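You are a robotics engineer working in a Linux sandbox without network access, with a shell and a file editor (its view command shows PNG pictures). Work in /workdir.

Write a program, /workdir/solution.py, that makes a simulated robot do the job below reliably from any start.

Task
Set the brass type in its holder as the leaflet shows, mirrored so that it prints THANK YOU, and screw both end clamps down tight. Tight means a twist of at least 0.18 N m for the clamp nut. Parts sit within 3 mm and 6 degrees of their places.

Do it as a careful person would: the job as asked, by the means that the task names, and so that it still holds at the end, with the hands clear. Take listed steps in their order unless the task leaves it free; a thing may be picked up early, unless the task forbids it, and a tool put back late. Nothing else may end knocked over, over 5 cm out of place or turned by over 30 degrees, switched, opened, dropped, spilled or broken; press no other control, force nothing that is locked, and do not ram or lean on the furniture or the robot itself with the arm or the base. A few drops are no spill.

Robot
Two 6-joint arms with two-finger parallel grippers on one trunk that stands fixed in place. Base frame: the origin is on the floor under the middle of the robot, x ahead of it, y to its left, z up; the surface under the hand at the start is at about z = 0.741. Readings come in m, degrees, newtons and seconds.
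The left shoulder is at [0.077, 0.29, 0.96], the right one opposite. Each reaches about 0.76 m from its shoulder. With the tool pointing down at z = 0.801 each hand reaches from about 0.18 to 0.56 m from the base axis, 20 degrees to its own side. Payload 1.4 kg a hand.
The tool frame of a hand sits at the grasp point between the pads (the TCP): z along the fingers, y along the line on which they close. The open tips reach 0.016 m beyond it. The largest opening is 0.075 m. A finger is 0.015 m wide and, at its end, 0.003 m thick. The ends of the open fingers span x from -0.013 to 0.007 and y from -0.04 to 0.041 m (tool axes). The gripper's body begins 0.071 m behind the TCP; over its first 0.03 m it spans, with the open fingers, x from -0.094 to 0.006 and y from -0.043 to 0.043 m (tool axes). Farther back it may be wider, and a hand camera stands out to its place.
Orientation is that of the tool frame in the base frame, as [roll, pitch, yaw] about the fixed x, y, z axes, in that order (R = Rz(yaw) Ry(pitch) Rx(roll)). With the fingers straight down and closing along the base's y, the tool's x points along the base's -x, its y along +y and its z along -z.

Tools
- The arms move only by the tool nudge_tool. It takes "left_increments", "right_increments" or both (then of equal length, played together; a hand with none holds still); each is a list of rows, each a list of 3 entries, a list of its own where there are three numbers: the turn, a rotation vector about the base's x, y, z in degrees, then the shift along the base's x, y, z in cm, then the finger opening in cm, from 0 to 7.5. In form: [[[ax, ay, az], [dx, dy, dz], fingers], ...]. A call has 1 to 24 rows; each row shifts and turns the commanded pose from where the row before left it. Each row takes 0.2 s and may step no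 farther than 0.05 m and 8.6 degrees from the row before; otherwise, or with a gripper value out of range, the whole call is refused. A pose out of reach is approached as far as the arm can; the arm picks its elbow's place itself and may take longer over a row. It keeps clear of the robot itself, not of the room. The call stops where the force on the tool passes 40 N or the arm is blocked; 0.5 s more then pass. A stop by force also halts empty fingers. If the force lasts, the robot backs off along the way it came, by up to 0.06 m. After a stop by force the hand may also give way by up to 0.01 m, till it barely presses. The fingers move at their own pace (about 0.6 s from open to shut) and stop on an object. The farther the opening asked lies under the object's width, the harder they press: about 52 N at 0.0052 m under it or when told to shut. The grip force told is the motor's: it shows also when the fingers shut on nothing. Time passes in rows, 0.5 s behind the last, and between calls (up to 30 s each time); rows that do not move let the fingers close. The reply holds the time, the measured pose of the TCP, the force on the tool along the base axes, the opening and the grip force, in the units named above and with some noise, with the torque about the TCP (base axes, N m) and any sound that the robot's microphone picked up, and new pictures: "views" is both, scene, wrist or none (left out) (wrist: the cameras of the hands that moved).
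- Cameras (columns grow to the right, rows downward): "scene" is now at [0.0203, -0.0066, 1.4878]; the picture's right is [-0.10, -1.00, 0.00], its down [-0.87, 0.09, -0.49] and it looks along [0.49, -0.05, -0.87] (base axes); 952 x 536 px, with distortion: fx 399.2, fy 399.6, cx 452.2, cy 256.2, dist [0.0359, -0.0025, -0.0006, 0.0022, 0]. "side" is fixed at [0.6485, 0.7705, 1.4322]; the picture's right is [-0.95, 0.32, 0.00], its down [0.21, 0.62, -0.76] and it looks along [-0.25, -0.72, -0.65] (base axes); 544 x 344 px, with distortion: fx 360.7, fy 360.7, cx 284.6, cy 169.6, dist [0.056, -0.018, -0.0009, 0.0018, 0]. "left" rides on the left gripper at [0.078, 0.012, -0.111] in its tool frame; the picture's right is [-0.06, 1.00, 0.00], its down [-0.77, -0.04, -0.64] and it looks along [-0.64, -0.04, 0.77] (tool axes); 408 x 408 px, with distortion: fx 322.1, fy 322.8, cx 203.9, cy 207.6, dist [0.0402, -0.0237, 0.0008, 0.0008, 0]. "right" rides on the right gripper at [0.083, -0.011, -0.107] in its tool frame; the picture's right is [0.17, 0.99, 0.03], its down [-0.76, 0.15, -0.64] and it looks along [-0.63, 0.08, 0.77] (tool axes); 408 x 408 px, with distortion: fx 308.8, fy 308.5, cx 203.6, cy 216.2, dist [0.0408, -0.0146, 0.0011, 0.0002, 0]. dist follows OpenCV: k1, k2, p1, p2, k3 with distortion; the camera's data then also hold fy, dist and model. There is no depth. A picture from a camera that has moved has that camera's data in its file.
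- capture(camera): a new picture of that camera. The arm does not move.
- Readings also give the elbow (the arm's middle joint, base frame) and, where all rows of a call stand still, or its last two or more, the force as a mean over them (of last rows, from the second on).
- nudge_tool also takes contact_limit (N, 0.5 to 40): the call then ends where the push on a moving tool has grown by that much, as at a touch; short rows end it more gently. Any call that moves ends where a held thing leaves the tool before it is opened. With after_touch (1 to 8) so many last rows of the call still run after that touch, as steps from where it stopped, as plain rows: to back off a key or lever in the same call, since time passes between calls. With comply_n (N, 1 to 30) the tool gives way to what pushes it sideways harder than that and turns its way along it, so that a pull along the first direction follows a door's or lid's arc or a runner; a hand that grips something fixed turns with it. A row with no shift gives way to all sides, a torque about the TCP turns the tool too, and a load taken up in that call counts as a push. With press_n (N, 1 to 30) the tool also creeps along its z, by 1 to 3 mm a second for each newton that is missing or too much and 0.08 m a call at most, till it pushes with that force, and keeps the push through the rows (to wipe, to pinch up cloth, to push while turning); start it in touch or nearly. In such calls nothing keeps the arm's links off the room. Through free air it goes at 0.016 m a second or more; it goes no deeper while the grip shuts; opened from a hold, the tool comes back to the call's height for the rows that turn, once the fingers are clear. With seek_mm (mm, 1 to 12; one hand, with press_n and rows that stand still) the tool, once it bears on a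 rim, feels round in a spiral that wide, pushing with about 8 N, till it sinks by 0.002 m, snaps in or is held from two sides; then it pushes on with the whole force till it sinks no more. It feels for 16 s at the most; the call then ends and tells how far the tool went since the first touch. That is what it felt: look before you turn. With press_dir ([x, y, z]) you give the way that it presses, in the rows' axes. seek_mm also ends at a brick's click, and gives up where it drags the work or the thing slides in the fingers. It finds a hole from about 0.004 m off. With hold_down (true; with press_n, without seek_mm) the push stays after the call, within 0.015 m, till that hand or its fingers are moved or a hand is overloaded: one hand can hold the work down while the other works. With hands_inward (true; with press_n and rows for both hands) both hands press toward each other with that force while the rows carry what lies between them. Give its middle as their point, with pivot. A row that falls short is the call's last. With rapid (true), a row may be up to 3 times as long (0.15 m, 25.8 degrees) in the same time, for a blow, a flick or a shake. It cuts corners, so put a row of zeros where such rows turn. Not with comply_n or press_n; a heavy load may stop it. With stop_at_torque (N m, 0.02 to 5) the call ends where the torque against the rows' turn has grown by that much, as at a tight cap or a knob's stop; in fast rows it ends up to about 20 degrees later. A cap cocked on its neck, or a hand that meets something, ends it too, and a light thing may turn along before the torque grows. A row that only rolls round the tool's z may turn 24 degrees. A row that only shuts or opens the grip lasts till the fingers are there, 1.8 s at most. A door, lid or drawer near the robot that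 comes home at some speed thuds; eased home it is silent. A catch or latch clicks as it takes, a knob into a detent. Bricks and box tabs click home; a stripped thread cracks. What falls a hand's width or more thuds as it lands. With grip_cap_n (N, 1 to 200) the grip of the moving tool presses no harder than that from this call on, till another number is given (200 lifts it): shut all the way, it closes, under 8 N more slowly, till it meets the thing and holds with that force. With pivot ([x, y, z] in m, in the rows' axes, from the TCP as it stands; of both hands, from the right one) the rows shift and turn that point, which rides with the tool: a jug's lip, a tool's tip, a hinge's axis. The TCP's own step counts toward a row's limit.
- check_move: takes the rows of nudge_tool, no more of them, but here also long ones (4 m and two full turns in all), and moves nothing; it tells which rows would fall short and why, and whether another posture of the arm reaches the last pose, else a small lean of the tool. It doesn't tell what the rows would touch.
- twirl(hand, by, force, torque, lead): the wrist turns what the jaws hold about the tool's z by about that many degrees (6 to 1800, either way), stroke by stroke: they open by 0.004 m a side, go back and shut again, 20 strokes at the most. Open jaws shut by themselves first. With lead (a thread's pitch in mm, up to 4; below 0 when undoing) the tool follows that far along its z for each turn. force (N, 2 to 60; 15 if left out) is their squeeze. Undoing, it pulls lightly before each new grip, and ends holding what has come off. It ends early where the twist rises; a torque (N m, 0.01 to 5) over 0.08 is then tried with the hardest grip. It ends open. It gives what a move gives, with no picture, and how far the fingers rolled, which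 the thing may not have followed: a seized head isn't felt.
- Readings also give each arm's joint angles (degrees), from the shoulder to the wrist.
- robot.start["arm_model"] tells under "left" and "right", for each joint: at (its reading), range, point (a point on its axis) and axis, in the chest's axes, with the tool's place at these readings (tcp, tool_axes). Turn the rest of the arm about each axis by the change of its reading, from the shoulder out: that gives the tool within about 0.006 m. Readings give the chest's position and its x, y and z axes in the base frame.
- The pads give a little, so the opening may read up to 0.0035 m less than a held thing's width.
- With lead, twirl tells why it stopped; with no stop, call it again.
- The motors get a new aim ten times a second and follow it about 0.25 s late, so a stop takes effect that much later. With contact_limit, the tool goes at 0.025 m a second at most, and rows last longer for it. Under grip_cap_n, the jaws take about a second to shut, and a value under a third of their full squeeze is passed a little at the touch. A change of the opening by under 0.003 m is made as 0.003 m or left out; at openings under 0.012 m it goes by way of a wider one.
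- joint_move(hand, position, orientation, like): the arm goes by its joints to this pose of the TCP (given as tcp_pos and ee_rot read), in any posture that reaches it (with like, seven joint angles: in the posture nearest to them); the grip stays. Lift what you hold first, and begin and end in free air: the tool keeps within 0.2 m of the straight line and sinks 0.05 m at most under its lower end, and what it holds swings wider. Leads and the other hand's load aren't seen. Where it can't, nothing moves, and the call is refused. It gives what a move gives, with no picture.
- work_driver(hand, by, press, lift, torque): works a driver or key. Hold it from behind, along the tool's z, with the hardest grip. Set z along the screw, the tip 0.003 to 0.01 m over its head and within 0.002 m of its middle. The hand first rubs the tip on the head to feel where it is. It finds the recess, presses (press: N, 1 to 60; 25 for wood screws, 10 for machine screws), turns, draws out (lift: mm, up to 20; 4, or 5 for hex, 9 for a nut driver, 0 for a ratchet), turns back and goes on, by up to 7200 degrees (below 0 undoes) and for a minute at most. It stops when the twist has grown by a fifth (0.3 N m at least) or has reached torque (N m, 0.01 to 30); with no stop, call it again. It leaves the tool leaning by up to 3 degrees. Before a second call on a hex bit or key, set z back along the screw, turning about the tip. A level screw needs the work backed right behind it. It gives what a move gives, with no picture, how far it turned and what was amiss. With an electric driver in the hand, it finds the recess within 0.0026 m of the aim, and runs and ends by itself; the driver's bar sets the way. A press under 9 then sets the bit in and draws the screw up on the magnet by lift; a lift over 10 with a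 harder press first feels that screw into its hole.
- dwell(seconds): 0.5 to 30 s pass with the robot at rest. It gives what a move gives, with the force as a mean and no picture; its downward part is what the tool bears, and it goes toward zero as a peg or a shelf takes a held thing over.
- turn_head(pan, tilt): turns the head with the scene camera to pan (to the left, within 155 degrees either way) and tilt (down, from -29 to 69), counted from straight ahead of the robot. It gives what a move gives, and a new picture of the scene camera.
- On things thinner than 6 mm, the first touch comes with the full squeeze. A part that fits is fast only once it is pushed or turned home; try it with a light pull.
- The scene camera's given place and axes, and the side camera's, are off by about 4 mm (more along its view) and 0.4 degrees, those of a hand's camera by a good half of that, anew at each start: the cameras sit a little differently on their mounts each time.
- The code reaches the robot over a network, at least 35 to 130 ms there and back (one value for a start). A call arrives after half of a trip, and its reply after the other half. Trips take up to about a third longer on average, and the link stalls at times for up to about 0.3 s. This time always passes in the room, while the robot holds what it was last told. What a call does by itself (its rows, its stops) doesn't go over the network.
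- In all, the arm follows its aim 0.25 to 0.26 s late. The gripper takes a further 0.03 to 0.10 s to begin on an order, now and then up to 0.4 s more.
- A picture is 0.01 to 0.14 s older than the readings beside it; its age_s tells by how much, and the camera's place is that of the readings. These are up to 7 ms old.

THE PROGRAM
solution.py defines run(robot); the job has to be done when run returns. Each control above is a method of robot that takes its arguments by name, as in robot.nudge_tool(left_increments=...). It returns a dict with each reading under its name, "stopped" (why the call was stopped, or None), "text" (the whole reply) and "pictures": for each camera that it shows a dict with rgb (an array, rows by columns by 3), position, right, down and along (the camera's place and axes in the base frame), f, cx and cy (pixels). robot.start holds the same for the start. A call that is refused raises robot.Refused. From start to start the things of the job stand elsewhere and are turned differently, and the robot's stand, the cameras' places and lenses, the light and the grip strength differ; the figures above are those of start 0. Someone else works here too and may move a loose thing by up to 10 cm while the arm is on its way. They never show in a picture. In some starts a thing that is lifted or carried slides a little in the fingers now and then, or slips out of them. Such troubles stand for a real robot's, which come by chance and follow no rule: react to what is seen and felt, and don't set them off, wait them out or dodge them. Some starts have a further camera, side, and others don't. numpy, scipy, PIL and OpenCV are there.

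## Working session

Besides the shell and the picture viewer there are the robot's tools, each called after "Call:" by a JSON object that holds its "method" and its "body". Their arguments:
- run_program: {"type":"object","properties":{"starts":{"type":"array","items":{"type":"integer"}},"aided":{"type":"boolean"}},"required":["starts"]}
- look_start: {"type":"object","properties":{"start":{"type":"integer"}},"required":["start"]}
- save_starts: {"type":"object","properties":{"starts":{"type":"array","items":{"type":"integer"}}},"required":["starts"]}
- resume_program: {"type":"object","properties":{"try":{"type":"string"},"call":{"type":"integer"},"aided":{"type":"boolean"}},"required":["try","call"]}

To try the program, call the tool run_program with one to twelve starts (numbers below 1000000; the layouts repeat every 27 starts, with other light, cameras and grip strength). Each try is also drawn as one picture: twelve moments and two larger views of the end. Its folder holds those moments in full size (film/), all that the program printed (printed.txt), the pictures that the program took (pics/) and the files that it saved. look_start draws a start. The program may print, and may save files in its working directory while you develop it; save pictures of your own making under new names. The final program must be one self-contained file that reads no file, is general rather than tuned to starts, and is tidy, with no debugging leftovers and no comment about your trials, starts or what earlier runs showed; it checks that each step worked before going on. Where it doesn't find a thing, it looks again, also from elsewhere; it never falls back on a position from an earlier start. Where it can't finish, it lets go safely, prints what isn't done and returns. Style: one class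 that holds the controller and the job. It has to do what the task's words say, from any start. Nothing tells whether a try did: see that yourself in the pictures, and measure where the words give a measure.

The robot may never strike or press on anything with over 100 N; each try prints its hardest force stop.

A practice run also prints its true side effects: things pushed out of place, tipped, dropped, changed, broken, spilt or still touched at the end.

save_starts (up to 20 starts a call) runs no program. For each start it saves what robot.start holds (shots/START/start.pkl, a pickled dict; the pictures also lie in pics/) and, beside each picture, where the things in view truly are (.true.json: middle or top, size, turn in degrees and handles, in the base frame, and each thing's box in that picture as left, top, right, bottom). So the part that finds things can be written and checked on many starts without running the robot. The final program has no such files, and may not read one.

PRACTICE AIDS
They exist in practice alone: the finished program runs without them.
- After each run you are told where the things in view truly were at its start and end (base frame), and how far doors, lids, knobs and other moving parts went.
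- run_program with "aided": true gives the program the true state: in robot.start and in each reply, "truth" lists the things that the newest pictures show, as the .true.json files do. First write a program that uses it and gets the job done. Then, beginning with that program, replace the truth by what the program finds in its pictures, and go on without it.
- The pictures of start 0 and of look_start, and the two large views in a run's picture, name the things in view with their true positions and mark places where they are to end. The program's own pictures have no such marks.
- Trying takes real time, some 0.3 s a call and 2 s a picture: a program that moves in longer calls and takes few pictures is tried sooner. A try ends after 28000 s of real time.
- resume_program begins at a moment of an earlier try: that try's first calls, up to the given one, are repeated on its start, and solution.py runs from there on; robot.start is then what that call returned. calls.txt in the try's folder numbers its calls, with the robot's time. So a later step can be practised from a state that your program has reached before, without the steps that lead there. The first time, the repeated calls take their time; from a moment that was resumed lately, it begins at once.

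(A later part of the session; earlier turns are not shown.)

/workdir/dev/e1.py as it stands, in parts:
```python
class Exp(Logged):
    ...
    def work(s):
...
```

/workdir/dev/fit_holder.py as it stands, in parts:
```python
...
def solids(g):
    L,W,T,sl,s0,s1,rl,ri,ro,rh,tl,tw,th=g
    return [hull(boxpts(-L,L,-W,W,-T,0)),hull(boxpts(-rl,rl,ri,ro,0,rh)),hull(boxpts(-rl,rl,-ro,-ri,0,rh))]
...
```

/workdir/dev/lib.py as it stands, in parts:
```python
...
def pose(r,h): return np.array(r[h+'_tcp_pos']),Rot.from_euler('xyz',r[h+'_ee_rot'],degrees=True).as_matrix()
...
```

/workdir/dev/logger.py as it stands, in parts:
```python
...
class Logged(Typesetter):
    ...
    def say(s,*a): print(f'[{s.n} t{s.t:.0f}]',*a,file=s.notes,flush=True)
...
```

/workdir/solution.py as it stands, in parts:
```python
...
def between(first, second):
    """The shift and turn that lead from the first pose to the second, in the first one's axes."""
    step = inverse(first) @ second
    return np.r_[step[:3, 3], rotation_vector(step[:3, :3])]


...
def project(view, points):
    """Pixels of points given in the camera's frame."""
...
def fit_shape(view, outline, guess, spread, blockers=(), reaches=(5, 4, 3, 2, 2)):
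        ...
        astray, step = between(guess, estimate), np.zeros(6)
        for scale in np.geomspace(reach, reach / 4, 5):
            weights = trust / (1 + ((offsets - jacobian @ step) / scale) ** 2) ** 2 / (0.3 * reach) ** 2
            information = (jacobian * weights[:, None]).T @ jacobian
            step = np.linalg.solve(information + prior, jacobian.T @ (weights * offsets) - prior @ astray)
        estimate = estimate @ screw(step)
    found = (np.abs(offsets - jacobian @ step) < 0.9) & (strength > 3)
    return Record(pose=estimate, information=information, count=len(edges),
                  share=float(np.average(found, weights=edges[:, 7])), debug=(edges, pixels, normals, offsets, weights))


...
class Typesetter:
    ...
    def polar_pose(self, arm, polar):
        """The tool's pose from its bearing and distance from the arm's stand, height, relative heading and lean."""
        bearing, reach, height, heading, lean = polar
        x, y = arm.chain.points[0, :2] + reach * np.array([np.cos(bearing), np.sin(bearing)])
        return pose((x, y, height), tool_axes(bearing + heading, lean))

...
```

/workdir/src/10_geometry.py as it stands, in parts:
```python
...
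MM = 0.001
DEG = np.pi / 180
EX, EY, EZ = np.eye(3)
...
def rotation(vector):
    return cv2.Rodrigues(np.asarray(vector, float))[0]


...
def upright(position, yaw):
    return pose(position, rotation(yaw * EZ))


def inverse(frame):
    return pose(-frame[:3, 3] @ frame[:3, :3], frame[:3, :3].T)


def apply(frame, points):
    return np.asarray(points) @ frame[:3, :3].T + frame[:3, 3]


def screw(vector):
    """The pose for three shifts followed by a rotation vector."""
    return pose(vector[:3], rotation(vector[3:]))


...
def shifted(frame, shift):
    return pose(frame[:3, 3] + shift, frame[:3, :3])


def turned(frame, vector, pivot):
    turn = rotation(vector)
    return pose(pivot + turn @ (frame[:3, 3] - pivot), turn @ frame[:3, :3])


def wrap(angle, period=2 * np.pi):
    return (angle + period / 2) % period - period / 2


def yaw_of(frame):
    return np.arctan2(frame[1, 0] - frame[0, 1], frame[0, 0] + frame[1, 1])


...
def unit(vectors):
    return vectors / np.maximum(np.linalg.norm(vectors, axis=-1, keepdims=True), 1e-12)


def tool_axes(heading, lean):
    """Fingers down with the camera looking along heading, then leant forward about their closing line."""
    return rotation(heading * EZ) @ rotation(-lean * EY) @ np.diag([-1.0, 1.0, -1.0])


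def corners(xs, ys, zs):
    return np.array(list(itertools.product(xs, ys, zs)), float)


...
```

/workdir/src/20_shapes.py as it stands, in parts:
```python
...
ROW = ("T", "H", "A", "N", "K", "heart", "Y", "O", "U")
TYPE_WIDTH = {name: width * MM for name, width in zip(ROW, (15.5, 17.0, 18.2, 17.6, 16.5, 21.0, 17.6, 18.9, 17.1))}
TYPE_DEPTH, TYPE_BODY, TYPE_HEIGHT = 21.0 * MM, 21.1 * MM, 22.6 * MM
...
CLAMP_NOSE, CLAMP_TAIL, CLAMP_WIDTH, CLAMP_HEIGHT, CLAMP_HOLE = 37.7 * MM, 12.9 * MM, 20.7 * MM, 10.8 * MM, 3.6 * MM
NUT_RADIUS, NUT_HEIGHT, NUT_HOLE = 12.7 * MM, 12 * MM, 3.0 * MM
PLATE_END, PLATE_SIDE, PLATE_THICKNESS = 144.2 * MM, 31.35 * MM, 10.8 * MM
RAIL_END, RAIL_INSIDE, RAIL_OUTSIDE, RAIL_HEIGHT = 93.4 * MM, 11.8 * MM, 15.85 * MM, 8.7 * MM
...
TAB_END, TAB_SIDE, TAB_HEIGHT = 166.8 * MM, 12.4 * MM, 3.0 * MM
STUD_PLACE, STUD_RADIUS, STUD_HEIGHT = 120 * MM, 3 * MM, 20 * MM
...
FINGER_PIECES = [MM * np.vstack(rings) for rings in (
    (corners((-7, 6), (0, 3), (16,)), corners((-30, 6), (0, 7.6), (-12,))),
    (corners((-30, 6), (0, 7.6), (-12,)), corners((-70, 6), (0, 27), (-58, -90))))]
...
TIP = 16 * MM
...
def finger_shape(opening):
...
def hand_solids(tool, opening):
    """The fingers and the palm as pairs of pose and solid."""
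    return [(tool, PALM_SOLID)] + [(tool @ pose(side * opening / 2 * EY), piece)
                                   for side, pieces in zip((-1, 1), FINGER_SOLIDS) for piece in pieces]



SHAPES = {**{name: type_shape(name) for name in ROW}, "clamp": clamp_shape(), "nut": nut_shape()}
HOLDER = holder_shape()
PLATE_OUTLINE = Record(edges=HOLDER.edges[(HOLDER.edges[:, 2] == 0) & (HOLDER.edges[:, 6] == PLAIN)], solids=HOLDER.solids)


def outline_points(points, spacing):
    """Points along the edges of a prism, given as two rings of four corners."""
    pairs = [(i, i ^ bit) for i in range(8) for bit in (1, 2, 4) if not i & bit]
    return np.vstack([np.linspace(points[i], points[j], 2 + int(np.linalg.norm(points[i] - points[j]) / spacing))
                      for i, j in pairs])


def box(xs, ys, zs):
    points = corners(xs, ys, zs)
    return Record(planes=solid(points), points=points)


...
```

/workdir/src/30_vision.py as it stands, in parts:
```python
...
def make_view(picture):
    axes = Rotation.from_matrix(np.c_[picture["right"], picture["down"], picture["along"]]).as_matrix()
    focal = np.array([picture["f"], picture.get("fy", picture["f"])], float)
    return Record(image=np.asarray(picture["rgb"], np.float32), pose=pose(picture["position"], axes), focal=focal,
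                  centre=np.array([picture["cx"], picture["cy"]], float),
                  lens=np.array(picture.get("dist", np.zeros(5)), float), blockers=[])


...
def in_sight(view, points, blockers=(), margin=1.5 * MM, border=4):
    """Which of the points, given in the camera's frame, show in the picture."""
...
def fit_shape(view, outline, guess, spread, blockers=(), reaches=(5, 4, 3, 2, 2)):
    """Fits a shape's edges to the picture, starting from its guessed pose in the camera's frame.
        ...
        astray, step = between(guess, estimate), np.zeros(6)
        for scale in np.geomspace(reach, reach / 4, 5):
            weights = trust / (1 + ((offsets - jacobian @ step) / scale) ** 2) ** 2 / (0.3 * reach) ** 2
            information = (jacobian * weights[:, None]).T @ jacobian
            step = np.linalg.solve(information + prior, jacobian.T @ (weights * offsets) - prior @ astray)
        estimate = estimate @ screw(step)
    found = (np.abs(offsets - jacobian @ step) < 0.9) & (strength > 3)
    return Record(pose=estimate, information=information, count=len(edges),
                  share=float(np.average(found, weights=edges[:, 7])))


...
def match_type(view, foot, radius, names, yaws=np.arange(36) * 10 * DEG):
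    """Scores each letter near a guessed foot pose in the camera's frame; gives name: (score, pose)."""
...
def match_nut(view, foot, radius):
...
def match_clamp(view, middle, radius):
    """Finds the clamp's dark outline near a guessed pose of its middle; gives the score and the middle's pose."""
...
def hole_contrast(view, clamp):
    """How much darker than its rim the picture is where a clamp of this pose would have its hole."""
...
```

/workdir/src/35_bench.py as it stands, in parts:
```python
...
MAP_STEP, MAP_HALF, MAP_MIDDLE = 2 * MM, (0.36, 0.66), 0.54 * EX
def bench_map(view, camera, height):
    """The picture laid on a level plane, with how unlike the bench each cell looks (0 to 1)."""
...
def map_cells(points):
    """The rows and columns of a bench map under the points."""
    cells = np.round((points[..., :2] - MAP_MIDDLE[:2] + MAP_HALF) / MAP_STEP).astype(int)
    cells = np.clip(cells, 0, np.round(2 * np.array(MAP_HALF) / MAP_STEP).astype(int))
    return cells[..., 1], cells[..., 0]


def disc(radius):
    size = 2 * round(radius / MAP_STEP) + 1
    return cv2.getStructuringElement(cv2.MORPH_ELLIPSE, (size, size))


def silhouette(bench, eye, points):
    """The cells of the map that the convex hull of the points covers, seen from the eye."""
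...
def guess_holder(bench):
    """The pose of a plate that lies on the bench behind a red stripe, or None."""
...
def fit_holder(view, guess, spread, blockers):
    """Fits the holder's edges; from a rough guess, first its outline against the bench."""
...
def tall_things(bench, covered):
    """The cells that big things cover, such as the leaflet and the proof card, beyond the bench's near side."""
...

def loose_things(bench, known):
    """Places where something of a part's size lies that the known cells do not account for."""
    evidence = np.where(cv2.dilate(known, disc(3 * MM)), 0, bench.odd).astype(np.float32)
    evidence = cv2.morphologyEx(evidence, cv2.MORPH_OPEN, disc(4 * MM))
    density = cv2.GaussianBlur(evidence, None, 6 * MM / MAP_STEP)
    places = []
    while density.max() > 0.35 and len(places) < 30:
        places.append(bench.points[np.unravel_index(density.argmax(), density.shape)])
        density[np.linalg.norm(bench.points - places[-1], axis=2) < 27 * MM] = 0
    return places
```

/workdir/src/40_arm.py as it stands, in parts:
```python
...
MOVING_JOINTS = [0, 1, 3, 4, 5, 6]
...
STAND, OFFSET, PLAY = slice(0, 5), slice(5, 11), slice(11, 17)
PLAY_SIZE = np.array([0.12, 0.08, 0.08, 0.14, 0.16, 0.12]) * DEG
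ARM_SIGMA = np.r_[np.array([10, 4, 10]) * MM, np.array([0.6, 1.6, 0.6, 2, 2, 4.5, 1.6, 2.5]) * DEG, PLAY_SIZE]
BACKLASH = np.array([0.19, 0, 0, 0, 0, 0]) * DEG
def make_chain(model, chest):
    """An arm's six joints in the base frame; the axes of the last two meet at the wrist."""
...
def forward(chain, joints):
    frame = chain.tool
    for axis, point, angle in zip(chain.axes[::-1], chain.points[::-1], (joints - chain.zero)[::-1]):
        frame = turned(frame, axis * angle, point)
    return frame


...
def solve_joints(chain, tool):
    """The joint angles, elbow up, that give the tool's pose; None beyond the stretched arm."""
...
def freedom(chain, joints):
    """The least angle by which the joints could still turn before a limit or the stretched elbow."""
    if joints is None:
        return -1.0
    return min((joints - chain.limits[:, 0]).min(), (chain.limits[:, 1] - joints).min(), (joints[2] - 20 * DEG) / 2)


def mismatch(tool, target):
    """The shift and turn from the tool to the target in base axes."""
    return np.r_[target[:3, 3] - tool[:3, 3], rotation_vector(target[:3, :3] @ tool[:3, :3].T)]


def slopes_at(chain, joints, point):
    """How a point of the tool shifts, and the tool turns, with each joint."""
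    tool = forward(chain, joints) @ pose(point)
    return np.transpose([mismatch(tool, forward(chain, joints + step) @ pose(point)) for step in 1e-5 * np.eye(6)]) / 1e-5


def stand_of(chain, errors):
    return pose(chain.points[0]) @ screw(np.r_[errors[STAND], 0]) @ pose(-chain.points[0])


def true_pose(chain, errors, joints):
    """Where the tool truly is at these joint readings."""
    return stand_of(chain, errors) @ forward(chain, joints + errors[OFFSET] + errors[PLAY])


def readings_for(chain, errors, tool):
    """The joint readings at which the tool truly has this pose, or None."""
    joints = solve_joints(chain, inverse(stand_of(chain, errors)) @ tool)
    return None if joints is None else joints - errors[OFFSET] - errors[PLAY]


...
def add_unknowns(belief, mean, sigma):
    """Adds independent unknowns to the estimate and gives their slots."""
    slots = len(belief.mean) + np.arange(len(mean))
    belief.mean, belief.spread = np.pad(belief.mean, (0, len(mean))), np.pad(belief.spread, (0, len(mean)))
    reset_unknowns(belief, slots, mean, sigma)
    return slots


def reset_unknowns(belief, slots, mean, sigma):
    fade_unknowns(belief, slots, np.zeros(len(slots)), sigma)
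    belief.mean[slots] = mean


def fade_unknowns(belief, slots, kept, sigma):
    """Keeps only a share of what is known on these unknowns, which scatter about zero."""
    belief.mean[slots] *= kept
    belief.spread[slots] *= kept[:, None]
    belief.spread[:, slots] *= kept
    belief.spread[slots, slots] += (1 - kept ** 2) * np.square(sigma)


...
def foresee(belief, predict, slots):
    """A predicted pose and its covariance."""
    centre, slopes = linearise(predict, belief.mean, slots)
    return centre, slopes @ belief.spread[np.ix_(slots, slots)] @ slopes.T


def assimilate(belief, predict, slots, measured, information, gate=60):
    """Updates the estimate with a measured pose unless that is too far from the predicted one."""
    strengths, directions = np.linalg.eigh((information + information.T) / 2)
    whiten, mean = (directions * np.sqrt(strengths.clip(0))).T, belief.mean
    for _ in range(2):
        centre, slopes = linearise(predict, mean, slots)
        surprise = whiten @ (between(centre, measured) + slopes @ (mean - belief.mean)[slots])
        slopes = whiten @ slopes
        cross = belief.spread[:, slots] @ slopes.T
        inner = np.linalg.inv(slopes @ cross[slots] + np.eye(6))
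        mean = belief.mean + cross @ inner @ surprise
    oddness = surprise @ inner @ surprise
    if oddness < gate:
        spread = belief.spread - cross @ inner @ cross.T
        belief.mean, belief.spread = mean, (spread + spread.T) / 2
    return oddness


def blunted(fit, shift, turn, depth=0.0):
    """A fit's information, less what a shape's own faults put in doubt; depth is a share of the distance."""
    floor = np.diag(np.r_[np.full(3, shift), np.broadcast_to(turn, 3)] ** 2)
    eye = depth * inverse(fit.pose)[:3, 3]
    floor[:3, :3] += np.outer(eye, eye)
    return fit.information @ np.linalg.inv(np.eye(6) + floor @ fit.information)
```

```bash
cd /workdir && python3 - <<'E'
s=open('src/20_shapes.py').read()
s=s[:s.index('\n\ndef outline_points')]
s=s.replace('''


SHAPES =''','''

SHAPES =''') if '\n\n\n\nSHAPES' in s else s
open('src/20_shapes.py','w').write(s)
E
cat > src/25_grasp.py <<'E'


# ---------------------------------------------------------------- grasps and the room that they need

HEADINGS = np.arange(24) * 15 * DEG
LEANS = np.array([5, 15, 22, 29, 36, 42, 47, 51, 55]) * DEG
OFFSETS = np.array([0, -2, 2, -4, 4, -5.5, 5.5, -7]) * MM
# Ground plans as rows of middle x and y, half length and width, rounding and height.
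PLANS = {**{name: [(0, 0, TYPE_WIDTH[name] / 2, TYPE_DEPTH / 2, 0, TYPE_HEIGHT)] for name in ROW},
         "clamp": [(CLAMP_MIDDLE, 0, CLAMP_TAIL - CLAMP_MIDDLE, CLAMP_WIDTH / 2, 0, CLAMP_HEIGHT)],
         "nut": [(0, 0, 0, 0, NUT_RADIUS, NUT_HEIGHT)],
         None: [(0, 0, 0, 0, 14 * MM, TYPE_HEIGHT)],
         "holder": [(0, 0, PLATE_END, PLATE_SIDE, 0, 0), (0, 0, TAB_END, TAB_SIDE, 0, -2 * MM),
                    *((0, side * (RAIL_INSIDE + RAIL_OUTSIDE) / 2, RAIL_END, (RAIL_OUTSIDE - RAIL_INSIDE) / 2, 0, RAIL_HEIGHT)
                      for side in (-1, 1)),
                    *((side * STUD_PLACE, 0, 0, 0, STUD_RADIUS, STUD_HEIGHT) for side in (-1, 1))]}


def spaced(start, end, spacing):
    return np.linspace(start, end, 2 + int(np.abs(end - start).max() / spacing))


def skin(points, spacing):
    """Points all over the sides of a body that tapers from its first four corners to its last four."""
    rings = spaced(points[[0, 1, 3, 2]], points[[4, 5, 7, 6]], spacing)
    return np.vstack([spaced(a, b, spacing)[1:] for ring in rings for a, b in zip(ring, np.roll(ring, 1, 0))])


FINGER_SKIN = np.vstack([skin(FINGER_PIECES[0], 3.5 * MM), skin(FINGER_PIECES[1][[0, 1, 2, 3, 4, 6, 8, 10]], 12 * MM)])
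PALM_SKIN = skin(MM * corners((-96, 7), (-48, 48), (-56, -100)), 25 * MM)
CAMERA_SKIN = skin(MM * corners((-20, 20), (-13, 13), (-20, 0)), 7 * MM)
WRIST_SKIN = skin(MM * corners((-145, 0), (-35, 35), (-135, -260)), 40 * MM)


def hand_skin(mount, opening):
    fingers = [(FINGER_SKIN + opening / 2 * EY) * [1, side, 1] for side in (-1, 1)]
    return np.vstack([*fingers, PALM_SKIN, apply(inverse(mount), CAMERA_SKIN)])


def ground_plan(name, place):
    """A thing's ground plan in the base frame, with its yaw added to each row."""
    plan = np.array(PLANS[name])
    plan[:, [0, 1, 5]] = apply(place, plan[:, [0, 1, 5]])
    return np.c_[plan, np.full(len(plan), yaw_of(place))]


def gap_to(plan, points):
    """The least distance from the points to the things of a ground plan."""
    offsets = (points[:, None, :2] - plan[:, :2]) @ [1, 1j] * np.exp(-1j * plan[:, 6])
    outside = np.abs([offsets.real, offsets.imag]) - plan[:, 2:4].T[:, None]
    aside = np.hypot(*outside.clip(0)) + outside.max(0).clip(None, 0) - plan[:, 4]
    return np.maximum(aside, points[:, 2:] - plan[:, 5]).min(initial=1)


def squared(name, heading):
    """The nearest heading at which the fingers lie flat on the part."""
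    return heading if name == "nut" else heading - wrap(heading, 90 * DEG)


def span(name, heading):
    """How wide a part is between fingers of this heading."""
    return 2 * NUT_RADIUS if name == "nut" else np.ptp(SHAPES[name].box @ rotation(heading * EZ)[:, 1])


def grasp_pose(name, heading, lean, offset):
    """The tool's pose in the part's frame, with the fingertips moved forward from its middle by the offset."""
    axes, middle = tool_axes(heading, lean), 0
    if name == "clamp":
        middle = CLAMP_MIDDLE if abs(np.sin(heading)) > 0.7 else -3 * MM
    lowest = np.array([min(lean / (45 * DEG), 1) * 6 * MM, 0, TIP])
    height = (RAIL_HEIGHT + 2.3 * MM if name in ROW else 2.8 * MM) + (6 * MM - lowest[0]) * np.sin(lean)
    return pose(middle * EX + rotation(heading * EZ) @ [offset, 0, height] - axes @ lowest, axes)


def squeezed(name, grip):
    """A part's pose in the tool's frame once the closing fingers have squared and centred it."""
    middle = apply(grip, SHAPES[name].box.mean(0))
    across = grip[1, :3] * [1, 1, 0]
    across = unit(across if name == "nut" else across * (np.abs(across) == np.abs(across).max()))
    normal = grip[:3, :3] @ across
    turn = unit(np.cross(normal, EY)) * np.arccos(np.clip(normal[1], -1, 1))
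    return shifted(turned(grip, turn, middle), -middle[1] * EY)
E
sed -i 's/^NUT_RADIUS, NUT_HEIGHT, NUT_HOLE/CLAMP_MIDDLE = (CLAMP_TAIL - CLAMP_NOSE) \/ 2\nNUT_RADIUS, NUT_HEIGHT, NUT_HOLE/' src/20_shapes.py
cat >> src/30_vision.py <<'E'

ROUGH = np.diag([3 * MM, 3 * MM, 5 * MM, 3 * DEG, 3 * DEG, 6 * DEG]) ** 2


def suggestions(view, middle, radius, names):
    """Likely parts near a guessed pose of a middle in the camera's frame, as (score, name, pose), best first."""
    found = []
    letters = match_type(view, middle, radius, [name for name in names if name in ROW])
    ranking = sorted(letters, key=lambda name: -letters[name][0])
    scores = [letters[name][0] for name in ranking] + [0, 0]
    if scores[0] > 0.75 and scores[0] - scores[1] > 0.05:
        name = ranking[0]
        found += [(scores[0] + 0.1, name, letters[name][1] @ upright(0, turn))
                  for turn in ((0, 90 * DEG) if name == "O" else (0,))]
    if "nut" in names:
        score, place = match_nut(view, middle, radius)
        found.append((score, "nut", place))
    if "clamp" in names:
        score, place = match_clamp(view, middle, radius + 8 * MM)
        ways = [place @ upright(0, turn) @ pose(-CLAMP_MIDDLE * EX) for turn in (0, np.pi)]
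        holes = [hole_contrast(view, fit_shape(view, SHAPES["clamp"], way, ROUGH).pose) for way in ways]
        if None not in holes and abs(holes[0] - holes[1]) > 0.08:
            found.append((score, "clamp", ways[int(np.argmax(holes))]))
    return sorted((entry for entry in found if entry[0] > 0.65), key=lambda entry: -entry[0])
E
cat > src/50_settings.py <<'E'


# ---------------------------------------------------------------- settings

FULL_OPENING = 75 * MM
TRAVEL_HEIGHT = 85 * MM
# How far each joint's command must lead it while it turns up and while it turns down.
FRICTION_LAG = np.array([[0.44, 0.5, 0.2, 0.1, 0.4, 0.3], [-0.44, -0.8, -0.2, -0.1, -0.4, -0.3]]) * DEG
MOUNT_SPREAD = np.diag([2 * MM, 2 * MM, 3 * MM, 0.12 * DEG, 0.12 * DEG, 0.12 * DEG]) ** 2
HEAD_DIRECTIONS = ((0, 58), (18, 52), (-18, 52), (0, 68))
STOCK = (*ROW, "clamp", "clamp", "nut", "nut")
E
cat > src/60_control.py <<'E'


# ---------------------------------------------------------------- the controller and the job

class Setback(Exception):
    """A step that did not work."""


class Typesetter:
    """Moves both arms, keeps the estimate of the bench up to date and does the job step by step."""

    def __init__(self, robot):
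        self.robot = robot
        self.belief = Record(mean=np.zeros(0), spread=np.zeros((0, 0)))
        self.arms = [self.make_arm(hand, side) for hand, side in (("left", 1), ("right", -1))]
        self.bench_slot = add_unknowns(self.belief, [0.741], [10 * MM])
        self.head_slots = add_unknowns(self.belief, np.zeros(6), np.r_[3 * MM, 3 * MM, 5 * MM, np.full(3, 0.3 * DEG)])
        self.holder_slots = add_unknowns(self.belief, np.zeros(3), np.ones(3))
        self.parts, self.room = [], None
        self.take_readings(robot.start)

    def make_arm(self, hand, side):
        start = self.robot.start
        chain = make_chain(start["arm_model"][hand], pose(start["chest position"], np.transpose(start["chest axes"])))
        arm = Record(hand=hand, side=side, chain=chain, slots=add_unknowns(self.belief, 0 * ARM_SIGMA, ARM_SIGMA),
                     joints=chain.zero, command=chain.zero, lag=FRICTION_LAG.copy(), opening=FULL_OPENING, passed=[],
                     mount=None, mount_spread=MOUNT_SPREAD, parked=False, held=None, grip=None)
        for swing, reach in ((-40, 0.42), (0, 0.35)):
            joints = solve_joints(chain, polar_pose(chain, (side * swing * DEG, reach, 0.8, 0, 0)))
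            assimilate(self.belief, lambda mean: true_pose(chain, mean[arm.slots], joints), arm.slots,
                       forward(chain, joints), np.diag([1, 1, 1, 0, 0, 0]) / (7 * MM) ** 2)
        return arm

    # ------------------------------------------------------------ readings and estimates

    def call(self, control, **arguments):
        reply = getattr(self.robot, control)(**arguments)
        self.take_readings(reply)
        return reply

    def take_readings(self, reply):
        for arm in self.arms:
            if arm.hand + "_tcp_pos" not in reply:
                continue
            arm.reading = pose(reply[arm.hand + "_tcp_pos"],
                               Rotation.from_euler("xyz", reply[arm.hand + "_ee_rot"], degrees=True).as_matrix())
            coarse = np.array(reply[arm.hand + "_joint angles"])[MOVING_JOINTS] * DEG
            motors = solve_joints(arm.chain, arm.reading)
            if motors is None or np.abs(motors - coarse).max() > 0.4 * DEG:
                motors = coarse
            joints = arm.joints
            for passed in (*arm.passed, motors):
                joints = np.clip(joints, passed - BACKLASH, passed + BACKLASH)
            moved = (np.abs(joints - arm.joints) - 0.15 * DEG).clip(0)
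            fade_unknowns(self.belief, arm.slots[PLAY], np.exp(-moved / (4 * DEG) - moved.sum() / (60 * DEG)), PLAY_SIZE)
            arm.joints, arm.passed, arm.width = joints, [], reply[arm.hand + "_width"]
            arm.force, arm.torque = np.array(reply[arm.hand + "_force"]), np.array(reply[arm.hand + "_wrist_torque"])

    def tool(self, arm, mean=None):
        return true_pose(arm.chain, (self.belief.mean if mean is None else mean)[arm.slots], arm.joints)

    def joints_for(self, arm, tool):
        return readings_for(arm.chain, self.belief.mean[arm.slots], tool)

    def bench(self, mean=None):
        return (self.belief.mean if mean is None else mean)[self.bench_slot[0]]

    def standing(self, slots, level, mean=None):
        x, y, yaw = (self.belief.mean if mean is None else mean)[slots]
        return upright((x, y, self.bench(mean) + level), yaw)

    def holder(self, mean=None):
        return self.standing(self.holder_slots, PLATE_THICKNESS, mean)

    def place_of(self, part, mean=None):
        return self.standing(part.slots, part.level, mean)

    def lying(self):
        return [part for part in self.parts if all(part is not arm.held for arm in self.arms)]

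    def obstacles(self, but=None):
        return np.vstack([ground_plan("holder", self.holder())]
                         + [ground_plan(part.name, self.place_of(part)) for part in self.lying() if part is not but])
E
cat >> src/40_arm.py <<'E'
E
python3 - <<'E'
s=open('/workdir/src/40_arm.py').read()
s=s.replace('''def stand_of(''','''def polar_pose(chain, polar):
    """The tool's pose from its bearing and distance from the arm's stand, height, relative heading and lean."""
    bearing, reach, height, heading, lean = polar
    x, y = chain.points[0, :2] + reach * np.array([np.cos(bearing), np.sin(bearing)])
    return pose((x, y, height), tool_axes(bearing + heading, lean))


def polar_of(chain, tool):
    x, y = tool[:2, 3] - chain.points[0, :2]
    bearing, heading = np.arctan2(y, x), np.arctan2(-tool[0, 1], tool[1, 1])
    return np.array([bearing, np.hypot(x, y), tool[2, 3], wrap(heading - bearing), np.arctan2(-tool[2, 0], -tool[2, 2])])


def eased(chain, path, pace):
    """Joint angles, a row apart, that start and end gently along a path of joint angles."""
    path = np.array(path)
    tools = [forward(chain, joints) for joints in path]
    steps = np.array([mismatch(*pair) for pair in zip(tools, tools[1:])])
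    rows = np.max([np.linalg.norm(steps[:, :3], axis=1) / (34 * MM), np.linalg.norm(steps[:, 3:], axis=1) / (6.8 * DEG),
                   np.abs(np.diff(path, axis=0)).max(1) / (7.5 * DEG)], 0) / pace
    marks = np.r_[0, np.cumsum(rows + 1e-9)]
    ramp = np.arange(1, np.ceil(marks[-1] + 1.6) + 1)
    speeds = np.minimum(ramp, ramp[::-1]).clip(0, 2.5)
    reached = np.cumsum(speeds) / speeds.sum() * marks[-1]
    return list(np.transpose([np.interp(reached, marks, column) for column in path.T]))


def stand_of(''')
open('/workdir/src/40_arm.py','w').write(s)
E
cat > src/62_move.py <<'E'

    # ------------------------------------------------------------ moving

    def drive(self, arm, commands, opening=None):
        """Sends one row for each of the joint commands."""
        arm.opening, arm.parked = arm.opening if opening is None else min(opening, FULL_OPENING), False
        for first in range(0, len(commands), 24):
            batch = commands[first:first + 24]
            tools = [forward(arm.chain, joints) for joints in (arm.command, *batch)]
            steps = [mismatch(*pair) for pair in zip(tools, tools[1:])]
            rows = [[(step[3:] / DEG).tolist(), (100 * step[:3]).tolist(), 100 * arm.opening] for step in steps]
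            reply = self.call("nudge_tool", **{arm.hand + "_increments": rows})
            arm.command = arm.joints if reply["stopped"] else batch[-1]
            if reply["stopped"]:
                raise Setback(f"the {arm.hand} arm was stopped: {reply['stopped']}")

    def set_fingers(self, arm, opening):
        self.drive(arm, [arm.command] * 2, opening)

    def follow(self, arm, tools, pace=1.0, opening=None):
        """Leads the tool through the poses, asking as much more of each joint as friction holds it back."""
        path = [self.joints_for(arm, tool) for tool in tools]
        if min(freedom(arm.chain, joints) for joints in path) < 0:
            raise Setback(f"a pose is beyond the {arm.hand} arm's reach")
        commands, strain, reached, run = [], arm.command - arm.joints, arm.joints, np.zeros(6)
        for joints in eased(arm.chain, [arm.joints, *path], pace):
            step = np.where(np.abs(joints - reached) > 0.12 * DEG, joints - reached, 0)
            strain = np.select([step > 0, step < 0], arm.lag, strain)
            reached, run = reached + step, np.where(step * run < 0, step, run + step)
            commands.append(joints + strain)
        arm.passed = path[:-1]
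        self.drive(arm, commands + commands[-1:], opening)
        arm.lag += 0.25 * np.array([run > 3 * DEG, run < -3 * DEG]) * (arm.command - arm.joints - arm.lag).clip(-0.4 * DEG, 0.4 * DEG)

    def glide(self, arm, tool, pace=0.3, opening=None):
        """Moves the tool straight to the pose."""
        start = self.tool(arm)
        step = mismatch(start, tool)
        count = 1 + int(max(np.linalg.norm(step[:3]) / (10 * MM), np.linalg.norm(step[3:]) / (5 * DEG)))
        self.follow(arm, [shifted(turned(start, share * step[3:], start[:3, 3]), share * step[:3])
                          for share in np.arange(1, count + 1) / count], pace, opening)

    def settle(self, arm, tool, tolerance, point=TIP * EZ):
        """Ekes the joints on till a point of the tool is within the (sideways, upright, yaw) tolerance of its aim."""
        for _ in range(10):
            error = mismatch(self.tool(arm) @ pose(point), tool @ pose(point))
            off = np.array([np.linalg.norm(error[:2]), abs(error[2]), abs(error[5])]) > tolerance
            if not off.any():
                return True
            if np.linalg.norm(error[:3]) > 4 * MM or np.linalg.norm(error[3:5]) > 2 * DEG:
                self.glide(arm, tool)
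                continue
            used, change = np.r_[True, True, off[1:]], np.zeros(6)
            rows, joints = np.array([0, 1, 2, 5])[used], np.array([3, 4, 2, 5])[used]
            slopes = slopes_at(arm.chain, arm.joints, point)[np.ix_(rows, joints)]
            change[joints] = np.linalg.lstsq(slopes, error[rows], rcond=None)[0]
            change *= min(1, 1.2 * DEG / np.abs(change).max())
            way, strain = np.sign(change) * (np.abs(change) > 0.04 * DEG), arm.command - arm.joints
            taken_up = way * np.maximum(way * strain, np.maximum(way * arm.lag, 0).max(0))
            command = arm.joints + np.where(way == 0, strain, taken_up + change)
            self.drive(arm, [(arm.command + command) / 2, command])
        return False

    def headroom(self, arm, tool, joints):
        """The hand's distance from the robot's own stand and from the cards, which lean back as they rise."""
        wrist = true_pose(arm.chain, self.belief.mean[arm.slots], np.r_[joints[:4], 90 * DEG, 0])
        points = np.vstack([apply(tool, hand_skin(arm.mount, 35 * MM)), apply(wrist, WRIST_SKIN)])
        shadows = points - 0.2 * (points[:, 2:] - self.bench()) * EX
        return min(self.room[map_cells(shadows)].min(), points[:, 0].min() - 0.18)

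    def route(self, arm, start, end):
        """Poses on an arc about the arm's stand, drawn in as far as it takes to pass the cards."""
        first, last = polar_of(arm.chain, start), polar_of(arm.chain, end)
        shares = np.linspace(0, 1, 3 + int(np.abs((last - first) / [4 * DEG, 0.02, 0.02, 10 * DEG, 6 * DEG]).max()))[1:-1]
        best, widest = None, -1
        for inward in (0, 0.03, 0.06, 0.1, 0.15):
            polars = first + shares[:, None] * (last - first)
            polars[:, 1] -= inward * np.sqrt(np.sin(np.pi * shares))
            tools = [polar_pose(arm.chain, polar) for polar in polars]
            path = [self.joints_for(arm, tool) for tool in tools]
            if min(freedom(arm.chain, joints) for joints in path) < 0:
                continue
            room = min(self.headroom(arm, tool, joints) for tool, joints in zip(tools, path))
            if room > widest + 3 * MM:
                best, widest = tools, room
            if widest > 20 * MM:
                break
        if widest <= 0:
            raise Setback(f"there is no free way for the {arm.hand} arm")
        return best + [end]

    def raised(self, tool):
        return shifted(tool, max(self.bench() + TRAVEL_HEIGHT - tool[2, 3], 0) * EZ)

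    def travel(self, arm, tool, opening=None):
        """Moves the tool up, across and down to the pose."""
        start, end = self.raised(self.tool(arm)), self.raised(tool)
        if start[2, 3] > self.tool(arm)[2, 3] + 15 * MM:
            self.glide(arm, start)
        self.follow(arm, self.route(arm, start, end), 0.7 if arm.held else 1.0, opening)
        if end[2, 3] > tool[2, 3]:
            self.glide(arm, tool)

    def park(self, arm):
        if arm.parked:
            return
        tool = pose((0.3, 0.47 * arm.side, 1.0), tool_axes(30 * DEG * arm.side, 0))
        if self.tool(arm)[2, 3] < tool[2, 3] - 0.06:
            self.travel(arm, tool)
        self.call("joint_move", hand=arm.hand, position=tool[:3, 3].tolist(),
                  orientation=Rotation.from_matrix(tool[:3, :3]).as_euler("xyz", degrees=True).tolist())
        arm.command, arm.parked = solve_joints(arm.chain, tool), True

    def use(self, arm):
        """Clears the bench for this arm."""
        for other in self.arms:
            if other is not arm:
                self.park(other)
E
cat > src/64_look.py <<'E'

    # ------------------------------------------------------------ looking

    def look(self, arm):
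        """A new picture of the hand's camera; while the fingers are empty they tell where the camera sits."""
        view = make_view(self.call("capture", camera=arm.hand)["pictures"][arm.hand])
        if arm.mount is None:
            arm.mount = inverse(view.pose) @ arm.reading
        doubt = np.sqrt(np.trace(arm.mount_spread[:3, :3]))
        if arm.held is None and doubt > 0.2 * MM:
            fit = fit_shape(view, finger_shape(arm.width), arm.mount, arm.mount_spread,
                            reaches=(12, 8, 5, 3, 2, 2) if doubt > MM else (3, 2, 2))
            if fit.share > 0.6:
                arm.mount = fit.pose
                arm.mount_spread = np.linalg.inv(np.linalg.inv(arm.mount_spread) + blunted(fit, 0.2 * MM, 0.5 * DEG))
        view.blockers = hand_solids(arm.mount, arm.width)
        view.slots, view.camera = arm.slots, lambda mean: self.tool(arm, mean) @ inverse(arm.mount)
        return view

    def look_with_head(self, pan, tilt):
        for arm in self.arms:
            self.park(arm)
        view = make_view(self.call("turn_head", pan=pan, tilt=tilt)["pictures"]["scene"])
        view.slots, view.camera = self.head_slots, lambda mean: view.pose @ screw(mean[self.head_slots])
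        return view

    def sight(self, view, slots, place):
        """How a thing's pose in the camera's frame follows from the unknowns, and which of them matter."""
        return lambda mean: inverse(view.camera(mean)) @ place(mean), np.r_[view.slots, self.bench_slot, slots]

    def screens(self, view, but=None):
        """The solids of the parts, in the camera's frame."""
        places = [(part, self.place_of(part)) for part in self.lying() if part.name]
        places += [(arm.held, self.tool(arm) @ arm.grip) for arm in self.arms if arm.held]
        local = inverse(view.camera(self.belief.mean))
        return [(local @ place, SHAPES[part.name].solids[0]) for part, place in places if part is not but]

    def see_holder(self, view):
        predict, slots = self.sight(view, self.holder_slots, self.holder)
        (guess, spread), screens = foresee(self.belief, predict, slots), self.screens(view)
        if in_sight(view, apply(guess, HOLDER.edges[:, :3]), screens).sum() < 40:
            return False
        fit = fit_holder(view, guess, spread, screens)
        self.note("holder", fit, guess, view)
        return fit.share > 0.6 and assimilate(self.belief, predict, slots, fit.pose, blunted(fit, 0.15 * MM, 0.15 * DEG))

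    def accept(self, view, part, fit):
        predict, slots = self.sight(view, part.slots, lambda mean: self.place_of(part, mean))
        turn = np.array([2, 2, 1e4 if part.name == "nut" else 0.5]) * DEG
        return fit.share > 0.6 and assimilate(self.belief, predict, slots, fit.pose, blunted(fit, 0.2 * MM, turn, 0.008))

    def shows(self, view, part):
        """Whether the part should show near and whole in the picture."""
        guess = inverse(view.camera(self.belief.mean)) @ self.place_of(part)
        top = apply(guess, SHAPES[part.name or "nut"].box[1::2])
        return guess[2, 3] < 0.26 and in_sight(view, top, self.screens(view, part), border=10).sum() >= 3

    def track(self, view, part):
        """Refines the place of a part that should be just where it was."""
        guess, spread = foresee(self.belief, *self.sight(view, part.slots, lambda mean: self.place_of(part, mean)))
        screens = self.screens(view, part)
        screens += [(inverse(view.camera(self.belief.mean)) @ self.holder(), planes) for planes in HOLDER.solids[1:]]
        fit = fit_shape(view, SHAPES[part.name], guess, spread + ROUGH / 4, screens, (6, 4, 3, 2, 2))
        self.note("track " + part.name, fit, guess, view)
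        return self.accept(view, part, fit)

    def recognise(self, view, part, names, radius):
        """Looks for one of the named parts near this one's place, and takes its name and pose from the picture."""
        camera = view.camera(self.belief.mean)
        middle = inverse(camera) @ pose(apply(self.place_of(part), (*PLANS[part.name][0][:2], 0)))
        found = suggestions(view, middle, radius, names)
        fits = [(fit_shape(view, SHAPES[name], guess, ROUGH), score, name) for score, name, guess in found]
        self.say("   recognise", self.place_of(part)[:2, 3] * 1e3, [(n, round(s, 2), round(f.share, 2)) for f, s, n in fits])
        fits = [entry for entry in fits if entry[0].share > 0.62]
        if not fits:
            return False
        fit, _, name = max(fits, key=lambda entry: entry[0].share / 2 + entry[1])
        place = camera @ fit.pose
        if any(other.name and other is not part and np.linalg.norm((self.place_of(other) - place)[:3, 3]) < 10 * MM
               for other in self.lying()):
            return False
        part.name = name
        reset_unknowns(self.belief, part.slots, [*place[:2, 3], yaw_of(place)], [20 * MM, 20 * MM, 10 * DEG])
        self.note("recognise " + name, fit, fit.pose, view)
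        return self.accept(view, part, fit)

    def vantages(self, arm, point):
        """Poses from which the hand's camera sees a point of the bench well, the best first."""
        bearing, reach = polar_of(arm.chain, pose(point))[:2]
        for heading in np.array([0, 45, -45]) * DEG:
            for back, lean in itertools.product((0, 0.03, 0.06, 0.1), np.array([0, 15, 28, 40]) * DEG):
                tool = polar_pose(arm.chain, (bearing, max(reach, 0.24) - back, self.bench() + TRAVEL_HEIGHT, heading, lean))
                joints = self.joints_for(arm, tool)
                if freedom(arm.chain, joints) > 6 * DEG and self.headroom(arm, tool, joints) > 15 * MM:
                    yield tool
                    break

    def inspect(self, part, names, looks=3):
        """Brings the nearer hand's camera over the part, from several sides if need be, till it is recognised."""
        point = self.place_of(part)[:3, 3]
        arm = self.arms[int(point[1] < 0)]
        self.use(arm)
        for tool in itertools.islice(self.vantages(arm, point), looks):
            self.travel(arm, tool, 50 * MM)
            view = self.look(arm)
            self.see_holder(view)
            if self.recognise(view, part, names, 16 * MM):
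                return True
        return False

    def chart(self, view):
        """Charts the cards from a picture of the head and gives the places of things that are not yet known."""
        camera = view.camera(self.belief.mean)
        bench, eye = bench_map(view, camera, self.bench() + PLATE_THICKNESS), camera[:3, 3]
        bodies = [apply(self.holder(), corners((-length, length), (-width, width), (-PLATE_THICKNESS, top)))
                  for _, _, length, width, _, top in PLANS["holder"][:2]]
        bodies += [apply(self.place_of(part), SHAPES[part.name or "nut"].box) for part in self.lying()]
        covered = np.max([silhouette(bench, eye, body) for body in bodies], 0)
        big, tall = tall_things(bench, covered)
        if self.room is None:
            self.room = MAP_STEP * cv2.distanceTransform(1 - tall * (bench.points[..., 0] > 0.56), cv2.DIST_L2, 5)
        self.note_chart(bench, covered, big, tall)
        return loose_things(bench, covered, big)

    def find_holder(self):
        for direction in HEAD_DIRECTIONS:
            view = self.look_with_head(*direction)
            guess = guess_holder(bench_map(view, view.pose, self.bench() + PLATE_THICKNESS))
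            if guess is not None:
                reset_unknowns(self.belief, self.holder_slots, [*guess[:2, 3], yaw_of(guess)], [8 * MM, 8 * MM, 3 * DEG])
                if self.see_holder(view):
                    self.chart(view)
                    return
        raise Setback("the holder was not found")

    def calibrate(self, arm):
        """Learns where the arm truly is by looking at the holder from several sides."""
        self.use(arm)
        self.look(arm)
        seen = 0
        for along, height, heading in ((0.06, 0.15, 0), (0.1, 0.12, 60), (0, 0.1, -50), (0.08, 0.09, -70), (0.1, 0.13, 20)):
            bearing, reach = polar_of(arm.chain, self.holder() @ pose(-arm.side * along * EX))[:2]
            lean = np.interp(reach, (0.42, 0.52), (0, 22 * DEG))
            self.travel(arm, polar_pose(arm.chain, (bearing, min(reach, 0.5), self.bench() + height, arm.side * heading * DEG, lean)), 50 * MM)
            seen += self.see_holder(self.look(arm))
            if seen == 3:
                return
        raise Setback(f"the {arm.hand} hand's camera did not find the holder")

    def missing(self):
        names = [part.name for part in self.parts]
        return [name for name in dict.fromkeys(STOCK) if names.count(name) < STOCK.count(name)]

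    def survey(self):
        """Finds the parts that are missing: the head shows where something lies, and a hand's camera what it is."""
        self.parts = [part for part in self.parts if part.name]
        for direction in HEAD_DIRECTIONS:
            places = self.chart(self.look_with_head(*direction))
            strangers = [Record(name=None, level=0.0, slots=add_unknowns(self.belief, [*place[:2], 0], [8 * MM, 8 * MM, 1]))
                         for place in sorted(places, key=lambda place: (place[1] > 0, abs(place[1])))]
            self.parts += strangers
            for part in strangers:
                known = [ground_plan(other.name, self.place_of(other)) for other in self.lying() if other.name]
                if not self.missing() or any(gap_to(plan, self.place_of(part)[None, :3, 3]) < 4 * MM for plan in known):
                    self.forget(part)
                else:
                    self.inspect(part, set(STOCK), 2)
            if not self.missing():
                return

    def forget(self, part):
        self.parts = [other for other in self.parts if other is not part]
E
python3 - <<'E'
s=open('/workdir/src/40_arm.py').read()
s=s.replace('''    oddness = surprise @ inner @ surprise
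    if oddness < gate:
        spread = belief.spread - cross @ inner @ cross.T
        belief.mean, belief.spread = mean, (spread + spread.T) / 2
    return oddness
''','''    if surprise @ inner @ surprise > gate:
        return False
    spread = belief.spread - cross @ inner @ cross.T
    belief.mean, belief.spread = mean, (spread + spread.T) / 2
    return True
''')
open('/workdir/src/40_arm.py','w').write(s)
s=open('/workdir/src/35_bench.py').read()
s=s.replace('''def loose_things(bench, known):
    """Places where something of a part's size lies that the known cells do not account for."""
    evidence = np.where(cv2.dilate(known, disc(3 * MM)), 0, bench.odd).astype(np.float32)
''','''def loose_things(bench, covered, big):
    """Places where something of a part's size lies that neither the known things nor the big ones account for."""
    evidence = np.where(cv2.dilate(covered | big, disc(3 * MM)), 0, bench.odd).astype(np.float32)
''')
open('/workdir/src/35_bench.py','w').write(s)
E
```

```text
(no output)
```

```bash
cd /workdir && python3 - <<'E'
s=open('/workdir/src/35_bench.py').read()
s=s[:s.index('    places = []\n')]+'''    crowding, places = cv2.GaussianBlur(big.astype(np.float32), None, 14 * MM / MAP_STEP), []
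    while density.max() > 0.35:
        cell = np.unravel_index(density.argmax(), density.shape)
        x, y, _ = bench.points[cell]
        if crowding[cell] < 0.2 and x > 0.2 and abs(y) < 0.6 and np.hypot(x - 0.06, abs(y) - 0.3) < 0.75:
            places.append(bench.points[cell])
        density[np.linalg.norm(bench.points - bench.points[cell], axis=2) < 27 * MM] = 0
    return places
'''
open('/workdir/src/35_bench.py','w').write(s)
E
cat > dev/build.py <<'E'
import glob,sys,re
s=''.join(open(f).read() for f in sorted(glob.glob('/workdir/src/*.py')))
if len(sys.argv)>1:
    s=s.replace('share=float(np.average(found, weights=edges[:, 7])))','share=float(np.average(found, weights=edges[:, 7])), debug=(edges, pixels, normals, offsets, weights))')
    s+='\n\n'+open('/workdir/dev/logger.py').read()+''.join('\n'+open(f).read() for f in sys.argv[1:] if f!='-')
else:
    s=''.join(l for l in s.splitlines(True) if not re.match(r'\s*self\.(note\w*|say)\(',l))
compile(s,'solution.py','exec')
open('/workdir/solution.py','w').write(s)
E
cat > dev/logger.py <<'E'
import pickle,traceback,copy,time
np.set_printoptions(precision=1,suppress=True,linewidth=220)
U6=np.array([1e3]*3+[1/DEG]*3)
def tname(t):
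    n=t['name']; return 'nut' if 'nut' in n else 'clamp' if 'clamp' in n else 'heart' if 'heart' in n else n.split()[1].upper() if 'letter' in n else None
class Logged(Typesetter):
    def __init__(s,robot):
        s.log=[]; s.n=0; s.notes=open('notes.txt','w'); s.t=0; s.truth=[]; s.t0=time.time(); s.npic=0
        s.rec('start',{},robot.start); super().__init__(robot)
    def say(s,*a): print(f'[{s.n}]',*a,file=s.notes,flush=True)
    def rec(s,name,kw,r):
        d={k:v for k,v in r.items() if k!='pictures'}
        d['pictures']={c:{k:v for k,v in p.items() if k!='rgb'} for c,p in r['pictures'].items()}
        s.npic+=len(d['pictures'])
        if r.get('truth') and d['pictures']: s.truth=r['truth']
        s.log.append(dict(n=s.n,name=name,kw=kw,r=d,fits=[])); s.t=r.get('t',s.t)
        for l in r.get('text','').splitlines():
            if any(w in l.lower() for w in ('sound','heard','short','thud','crack','click')): s.say('TEXT',l[:200])
    def call(s,control,**kw):
        s.n+=1; r=super().call(control,**kw); s.rec(control,kw,r)
        s.log[-1]['q']={a.hand:a.joints.copy() for a in s.arms}; s.log[-1]['tool']={a.hand:s.tool(a) for a in s.arms}
        return r
    def drive(s,arm,commands,*a,**k):
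        try: return super().drive(arm,commands,*a,**k)
        finally: s.log[-1]['cmd']={a.hand:a.command.copy() for a in s.arms}; s.log[-1]['hand']=arm.hand
    def note(s,tag,fit,guess,view):
        s.say('    fit',tag,f'{fit.share:.2f}',fit.count,between(guess,fit.pose)*U6)
        if fit.count: s.log[-1]['fits'].append(dict(tag=tag,pose=fit.pose,px=project(view,apply(fit.pose,fit.debug[0][:,:3])).astype(np.float32),w=fit.debug[4].astype(np.float32),share=fit.share,guess=guess))
        s.log[-1]['camera']=view.camera(s.belief.mean); s.log[-1]['mount']={a.hand:a.mount for a in s.arms}; s.log[-1]['holder']=s.holder(); s.log[-1]['width']={a.hand:a.width for a in s.arms}
    def note_chart(s,b,covered,big,tall):
        im=b.image[:,:,::-1].clip(0,255).astype(np.uint8).copy(); im[big>0,0]=255; im[tall>0,2]=255; im[tall>0,1]//=2; im[covered>0,2]=200
        for p in loose_things(b,covered,big): r,c=map_cells(p); cv2.circle(im,(int(c),int(r)),10,(255,0,255),1)
        cv2.imwrite(f'chart{s.n}.png',im.transpose(1,0,2)[::-1,::-1])
    def save(s):
        pickle.dump(s.log,open('log.pkl','wb')); print(f'calls {s.n} pics {s.npic} t {s.t:.0f} real {time.time()-s.t0:.0f} cpu {time.process_time():.0f}')
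JOB=Logged
def run(robot):
    j=JOB(robot)
    try: j.work()
    except Exception: print(traceback.format_exc()[-700:])
    finally: j.save()
E
cat > dev/e3.py <<'E'
class Exp(Logged):
    def work(s):
        s.find_holder(); s.say('holder',s.holder()[:3,3]*1e3,yaw_of(s.holder())/DEG)
        for a in s.arms: s.calibrate(a)
        s.survey()
        for p in s.parts: s.say('PART',p.name,*(s.place_of(p)@pose((*PLANS[p.name][0][:2],0)))[:3,3]*1e3,yaw_of(s.place_of(p))/DEG)
        print('missing',s.missing(),'unknown',sum(p.name is None for p in s.parts))
        for a in s.arms: s.park(a); s.say(s.belief.mean[a.slots]*np.r_[[1e3]*3,[57.3]*14],a.lag/DEG*10)
JOB=Exp
E
python3 dev/build.py dev/e3.py
```

```text
(no output)
```

Call:
{"method": "run_program", "body": {"starts": [0,12], "aided": true}}

```text
start 0: the program ran to its end; ended at 90 s after 52 calls; force stops 0; side effects: none; picture: runs/011_start0/film.png
truly, at the start (base frame, m): letter t type middle [0.441, 0.245, 0.752], turned -104.0 degrees; letter h type middle [0.341, -0.052, 0.752], turned 72.0 degrees; letter a type middle [0.357, 0.162, 0.752], turned 87.0 degrees; letter n type middle [0.454, -0.304, 0.752], turned 43.0 degrees; letter k type middle [0.259, -0.16, 0.752], turned 57.0 degrees; heart type middle [0.606, 0.135, 0.752], turned -130.0 degrees; letter y type middle [0.614, -0.141, 0.752], turned -157.0 degrees; letter o type middle [0.536, -0.016, 0.752], turned -7.0 degrees; letter u type middle [0.465, 0.355, 0.752], turned -119.0 degrees; end clamp middle [0.339, -0.099, 0.746], turned -20.0 degrees; end clamp middle [0.309, 0.184, 0.746], turned -151.0 degrees; clamp nut middle [0.578, -0.199, 0.747], turned 157.0 degrees; clamp nut middle [0.337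, 0.075, 0.747], turned -122.0 degrees; proof card middle [0.741, -0.192, 0.847], turned -85.0 degrees
truly, at the end (base frame, m): letter t type middle [0.441, 0.245, 0.752], turned -104.0 degrees; letter h type middle [0.341, -0.052, 0.752], turned 72.0 degrees; letter a type middle [0.357, 0.162, 0.752], turned 87.0 degrees; letter n type middle [0.454, -0.304, 0.752], turned 43.0 degrees; letter k type middle [0.259, -0.16, 0.752], turned 57.0 degrees; heart type middle [0.606, 0.135, 0.752], turned -130.0 degrees; letter y type middle [0.614, -0.141, 0.752], turned -157.0 degrees; letter o type middle [0.536, -0.016, 0.752], turned -7.0 degrees; letter u type middle [0.465, 0.355, 0.752], turned -119.0 degrees; end clamp middle [0.339, -0.099, 0.746], turned -20.0 degrees; end clamp middle [0.309, 0.184, 0.746], turned -151.0 degrees; clamp nut middle [0.578, -0.199, 0.747], turned 157.0 degrees; clamp nut middle [0.337, 0.075, 0.747], turned -122.0 degrees; glitter jar middle [0.651, -0.606, 0.769], turned -133.0 degrees
missing [] unknown 0
calls 52 pics 27 t 90 real 67 cpu 8

start 12: the program ran to its end; ended at 100 s after 56 calls; force stops 0; side effects: none; picture: runs/011_start12/film.png
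truly, at the start (base frame, m): letter t type middle [0.465, -0.002, 0.749], turned 127.0 degrees; letter h type middle [0.706, 0.021, 0.749], turned 133.0 degrees; letter a type middle [0.384, -0.001, 0.749], turned -121.0 degrees; letter n type middle [0.651, 0.283, 0.749], turned -75.0 degrees; letter k type middle [0.555, -0.167, 0.749], turned -80.0 degrees; heart type middle [0.645, 0.146, 0.749], turned -129.0 degrees; letter y type middle [0.418, 0.298, 0.749], turned 111.0 degrees; letter o type middle [0.513, -0.305, 0.749], turned 126.0 degrees; letter u type middle [0.6, 0.299, 0.749], turned -168.0 degrees; end clamp middle [0.505, -0.398, 0.742], turned 85.0 degrees; end clamp middle [0.453, 0.083, 0.742], turned -151.0 degrees; clamp nut middle [0.486, 0.373, 0.743], turned 103.0 degrees; clamp nut middle [0.394, -0.21, 0.743], turned 157.0 degrees
truly, at the end (base frame, m): letter t type middle [0.465, -0.002, 0.749], turned 127.0 degrees; letter h type middle [0.706, 0.021, 0.749], turned 133.0 degrees; letter a type middle [0.384, -0.001, 0.749], turned -121.0 degrees; letter n type middle [0.651, 0.283, 0.749], turned -75.0 degrees; letter k type middle [0.555, -0.167, 0.749], turned -80.0 degrees; heart type middle [0.645, 0.146, 0.749], turned -129.0 degrees; letter y type middle [0.418, 0.298, 0.749], turned 111.0 degrees; letter o type middle [0.513, -0.305, 0.749], turned 126.0 degrees; letter u type middle [0.6, 0.299, 0.749], turned -168.0 degrees; end clamp middle [0.505, -0.398, 0.742], turned 85.0 degrees; end clamp middle [0.453, 0.083, 0.742], turned -151.0 degrees; clamp nut middle [0.486, 0.373, 0.743], turned 103.0 degrees; clamp nut middle [0.394, -0.21, 0.743], turned 157.0 degrees
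missing [] unknown 1
calls 56 pics 28 t 100 real 71 cpu 7
```

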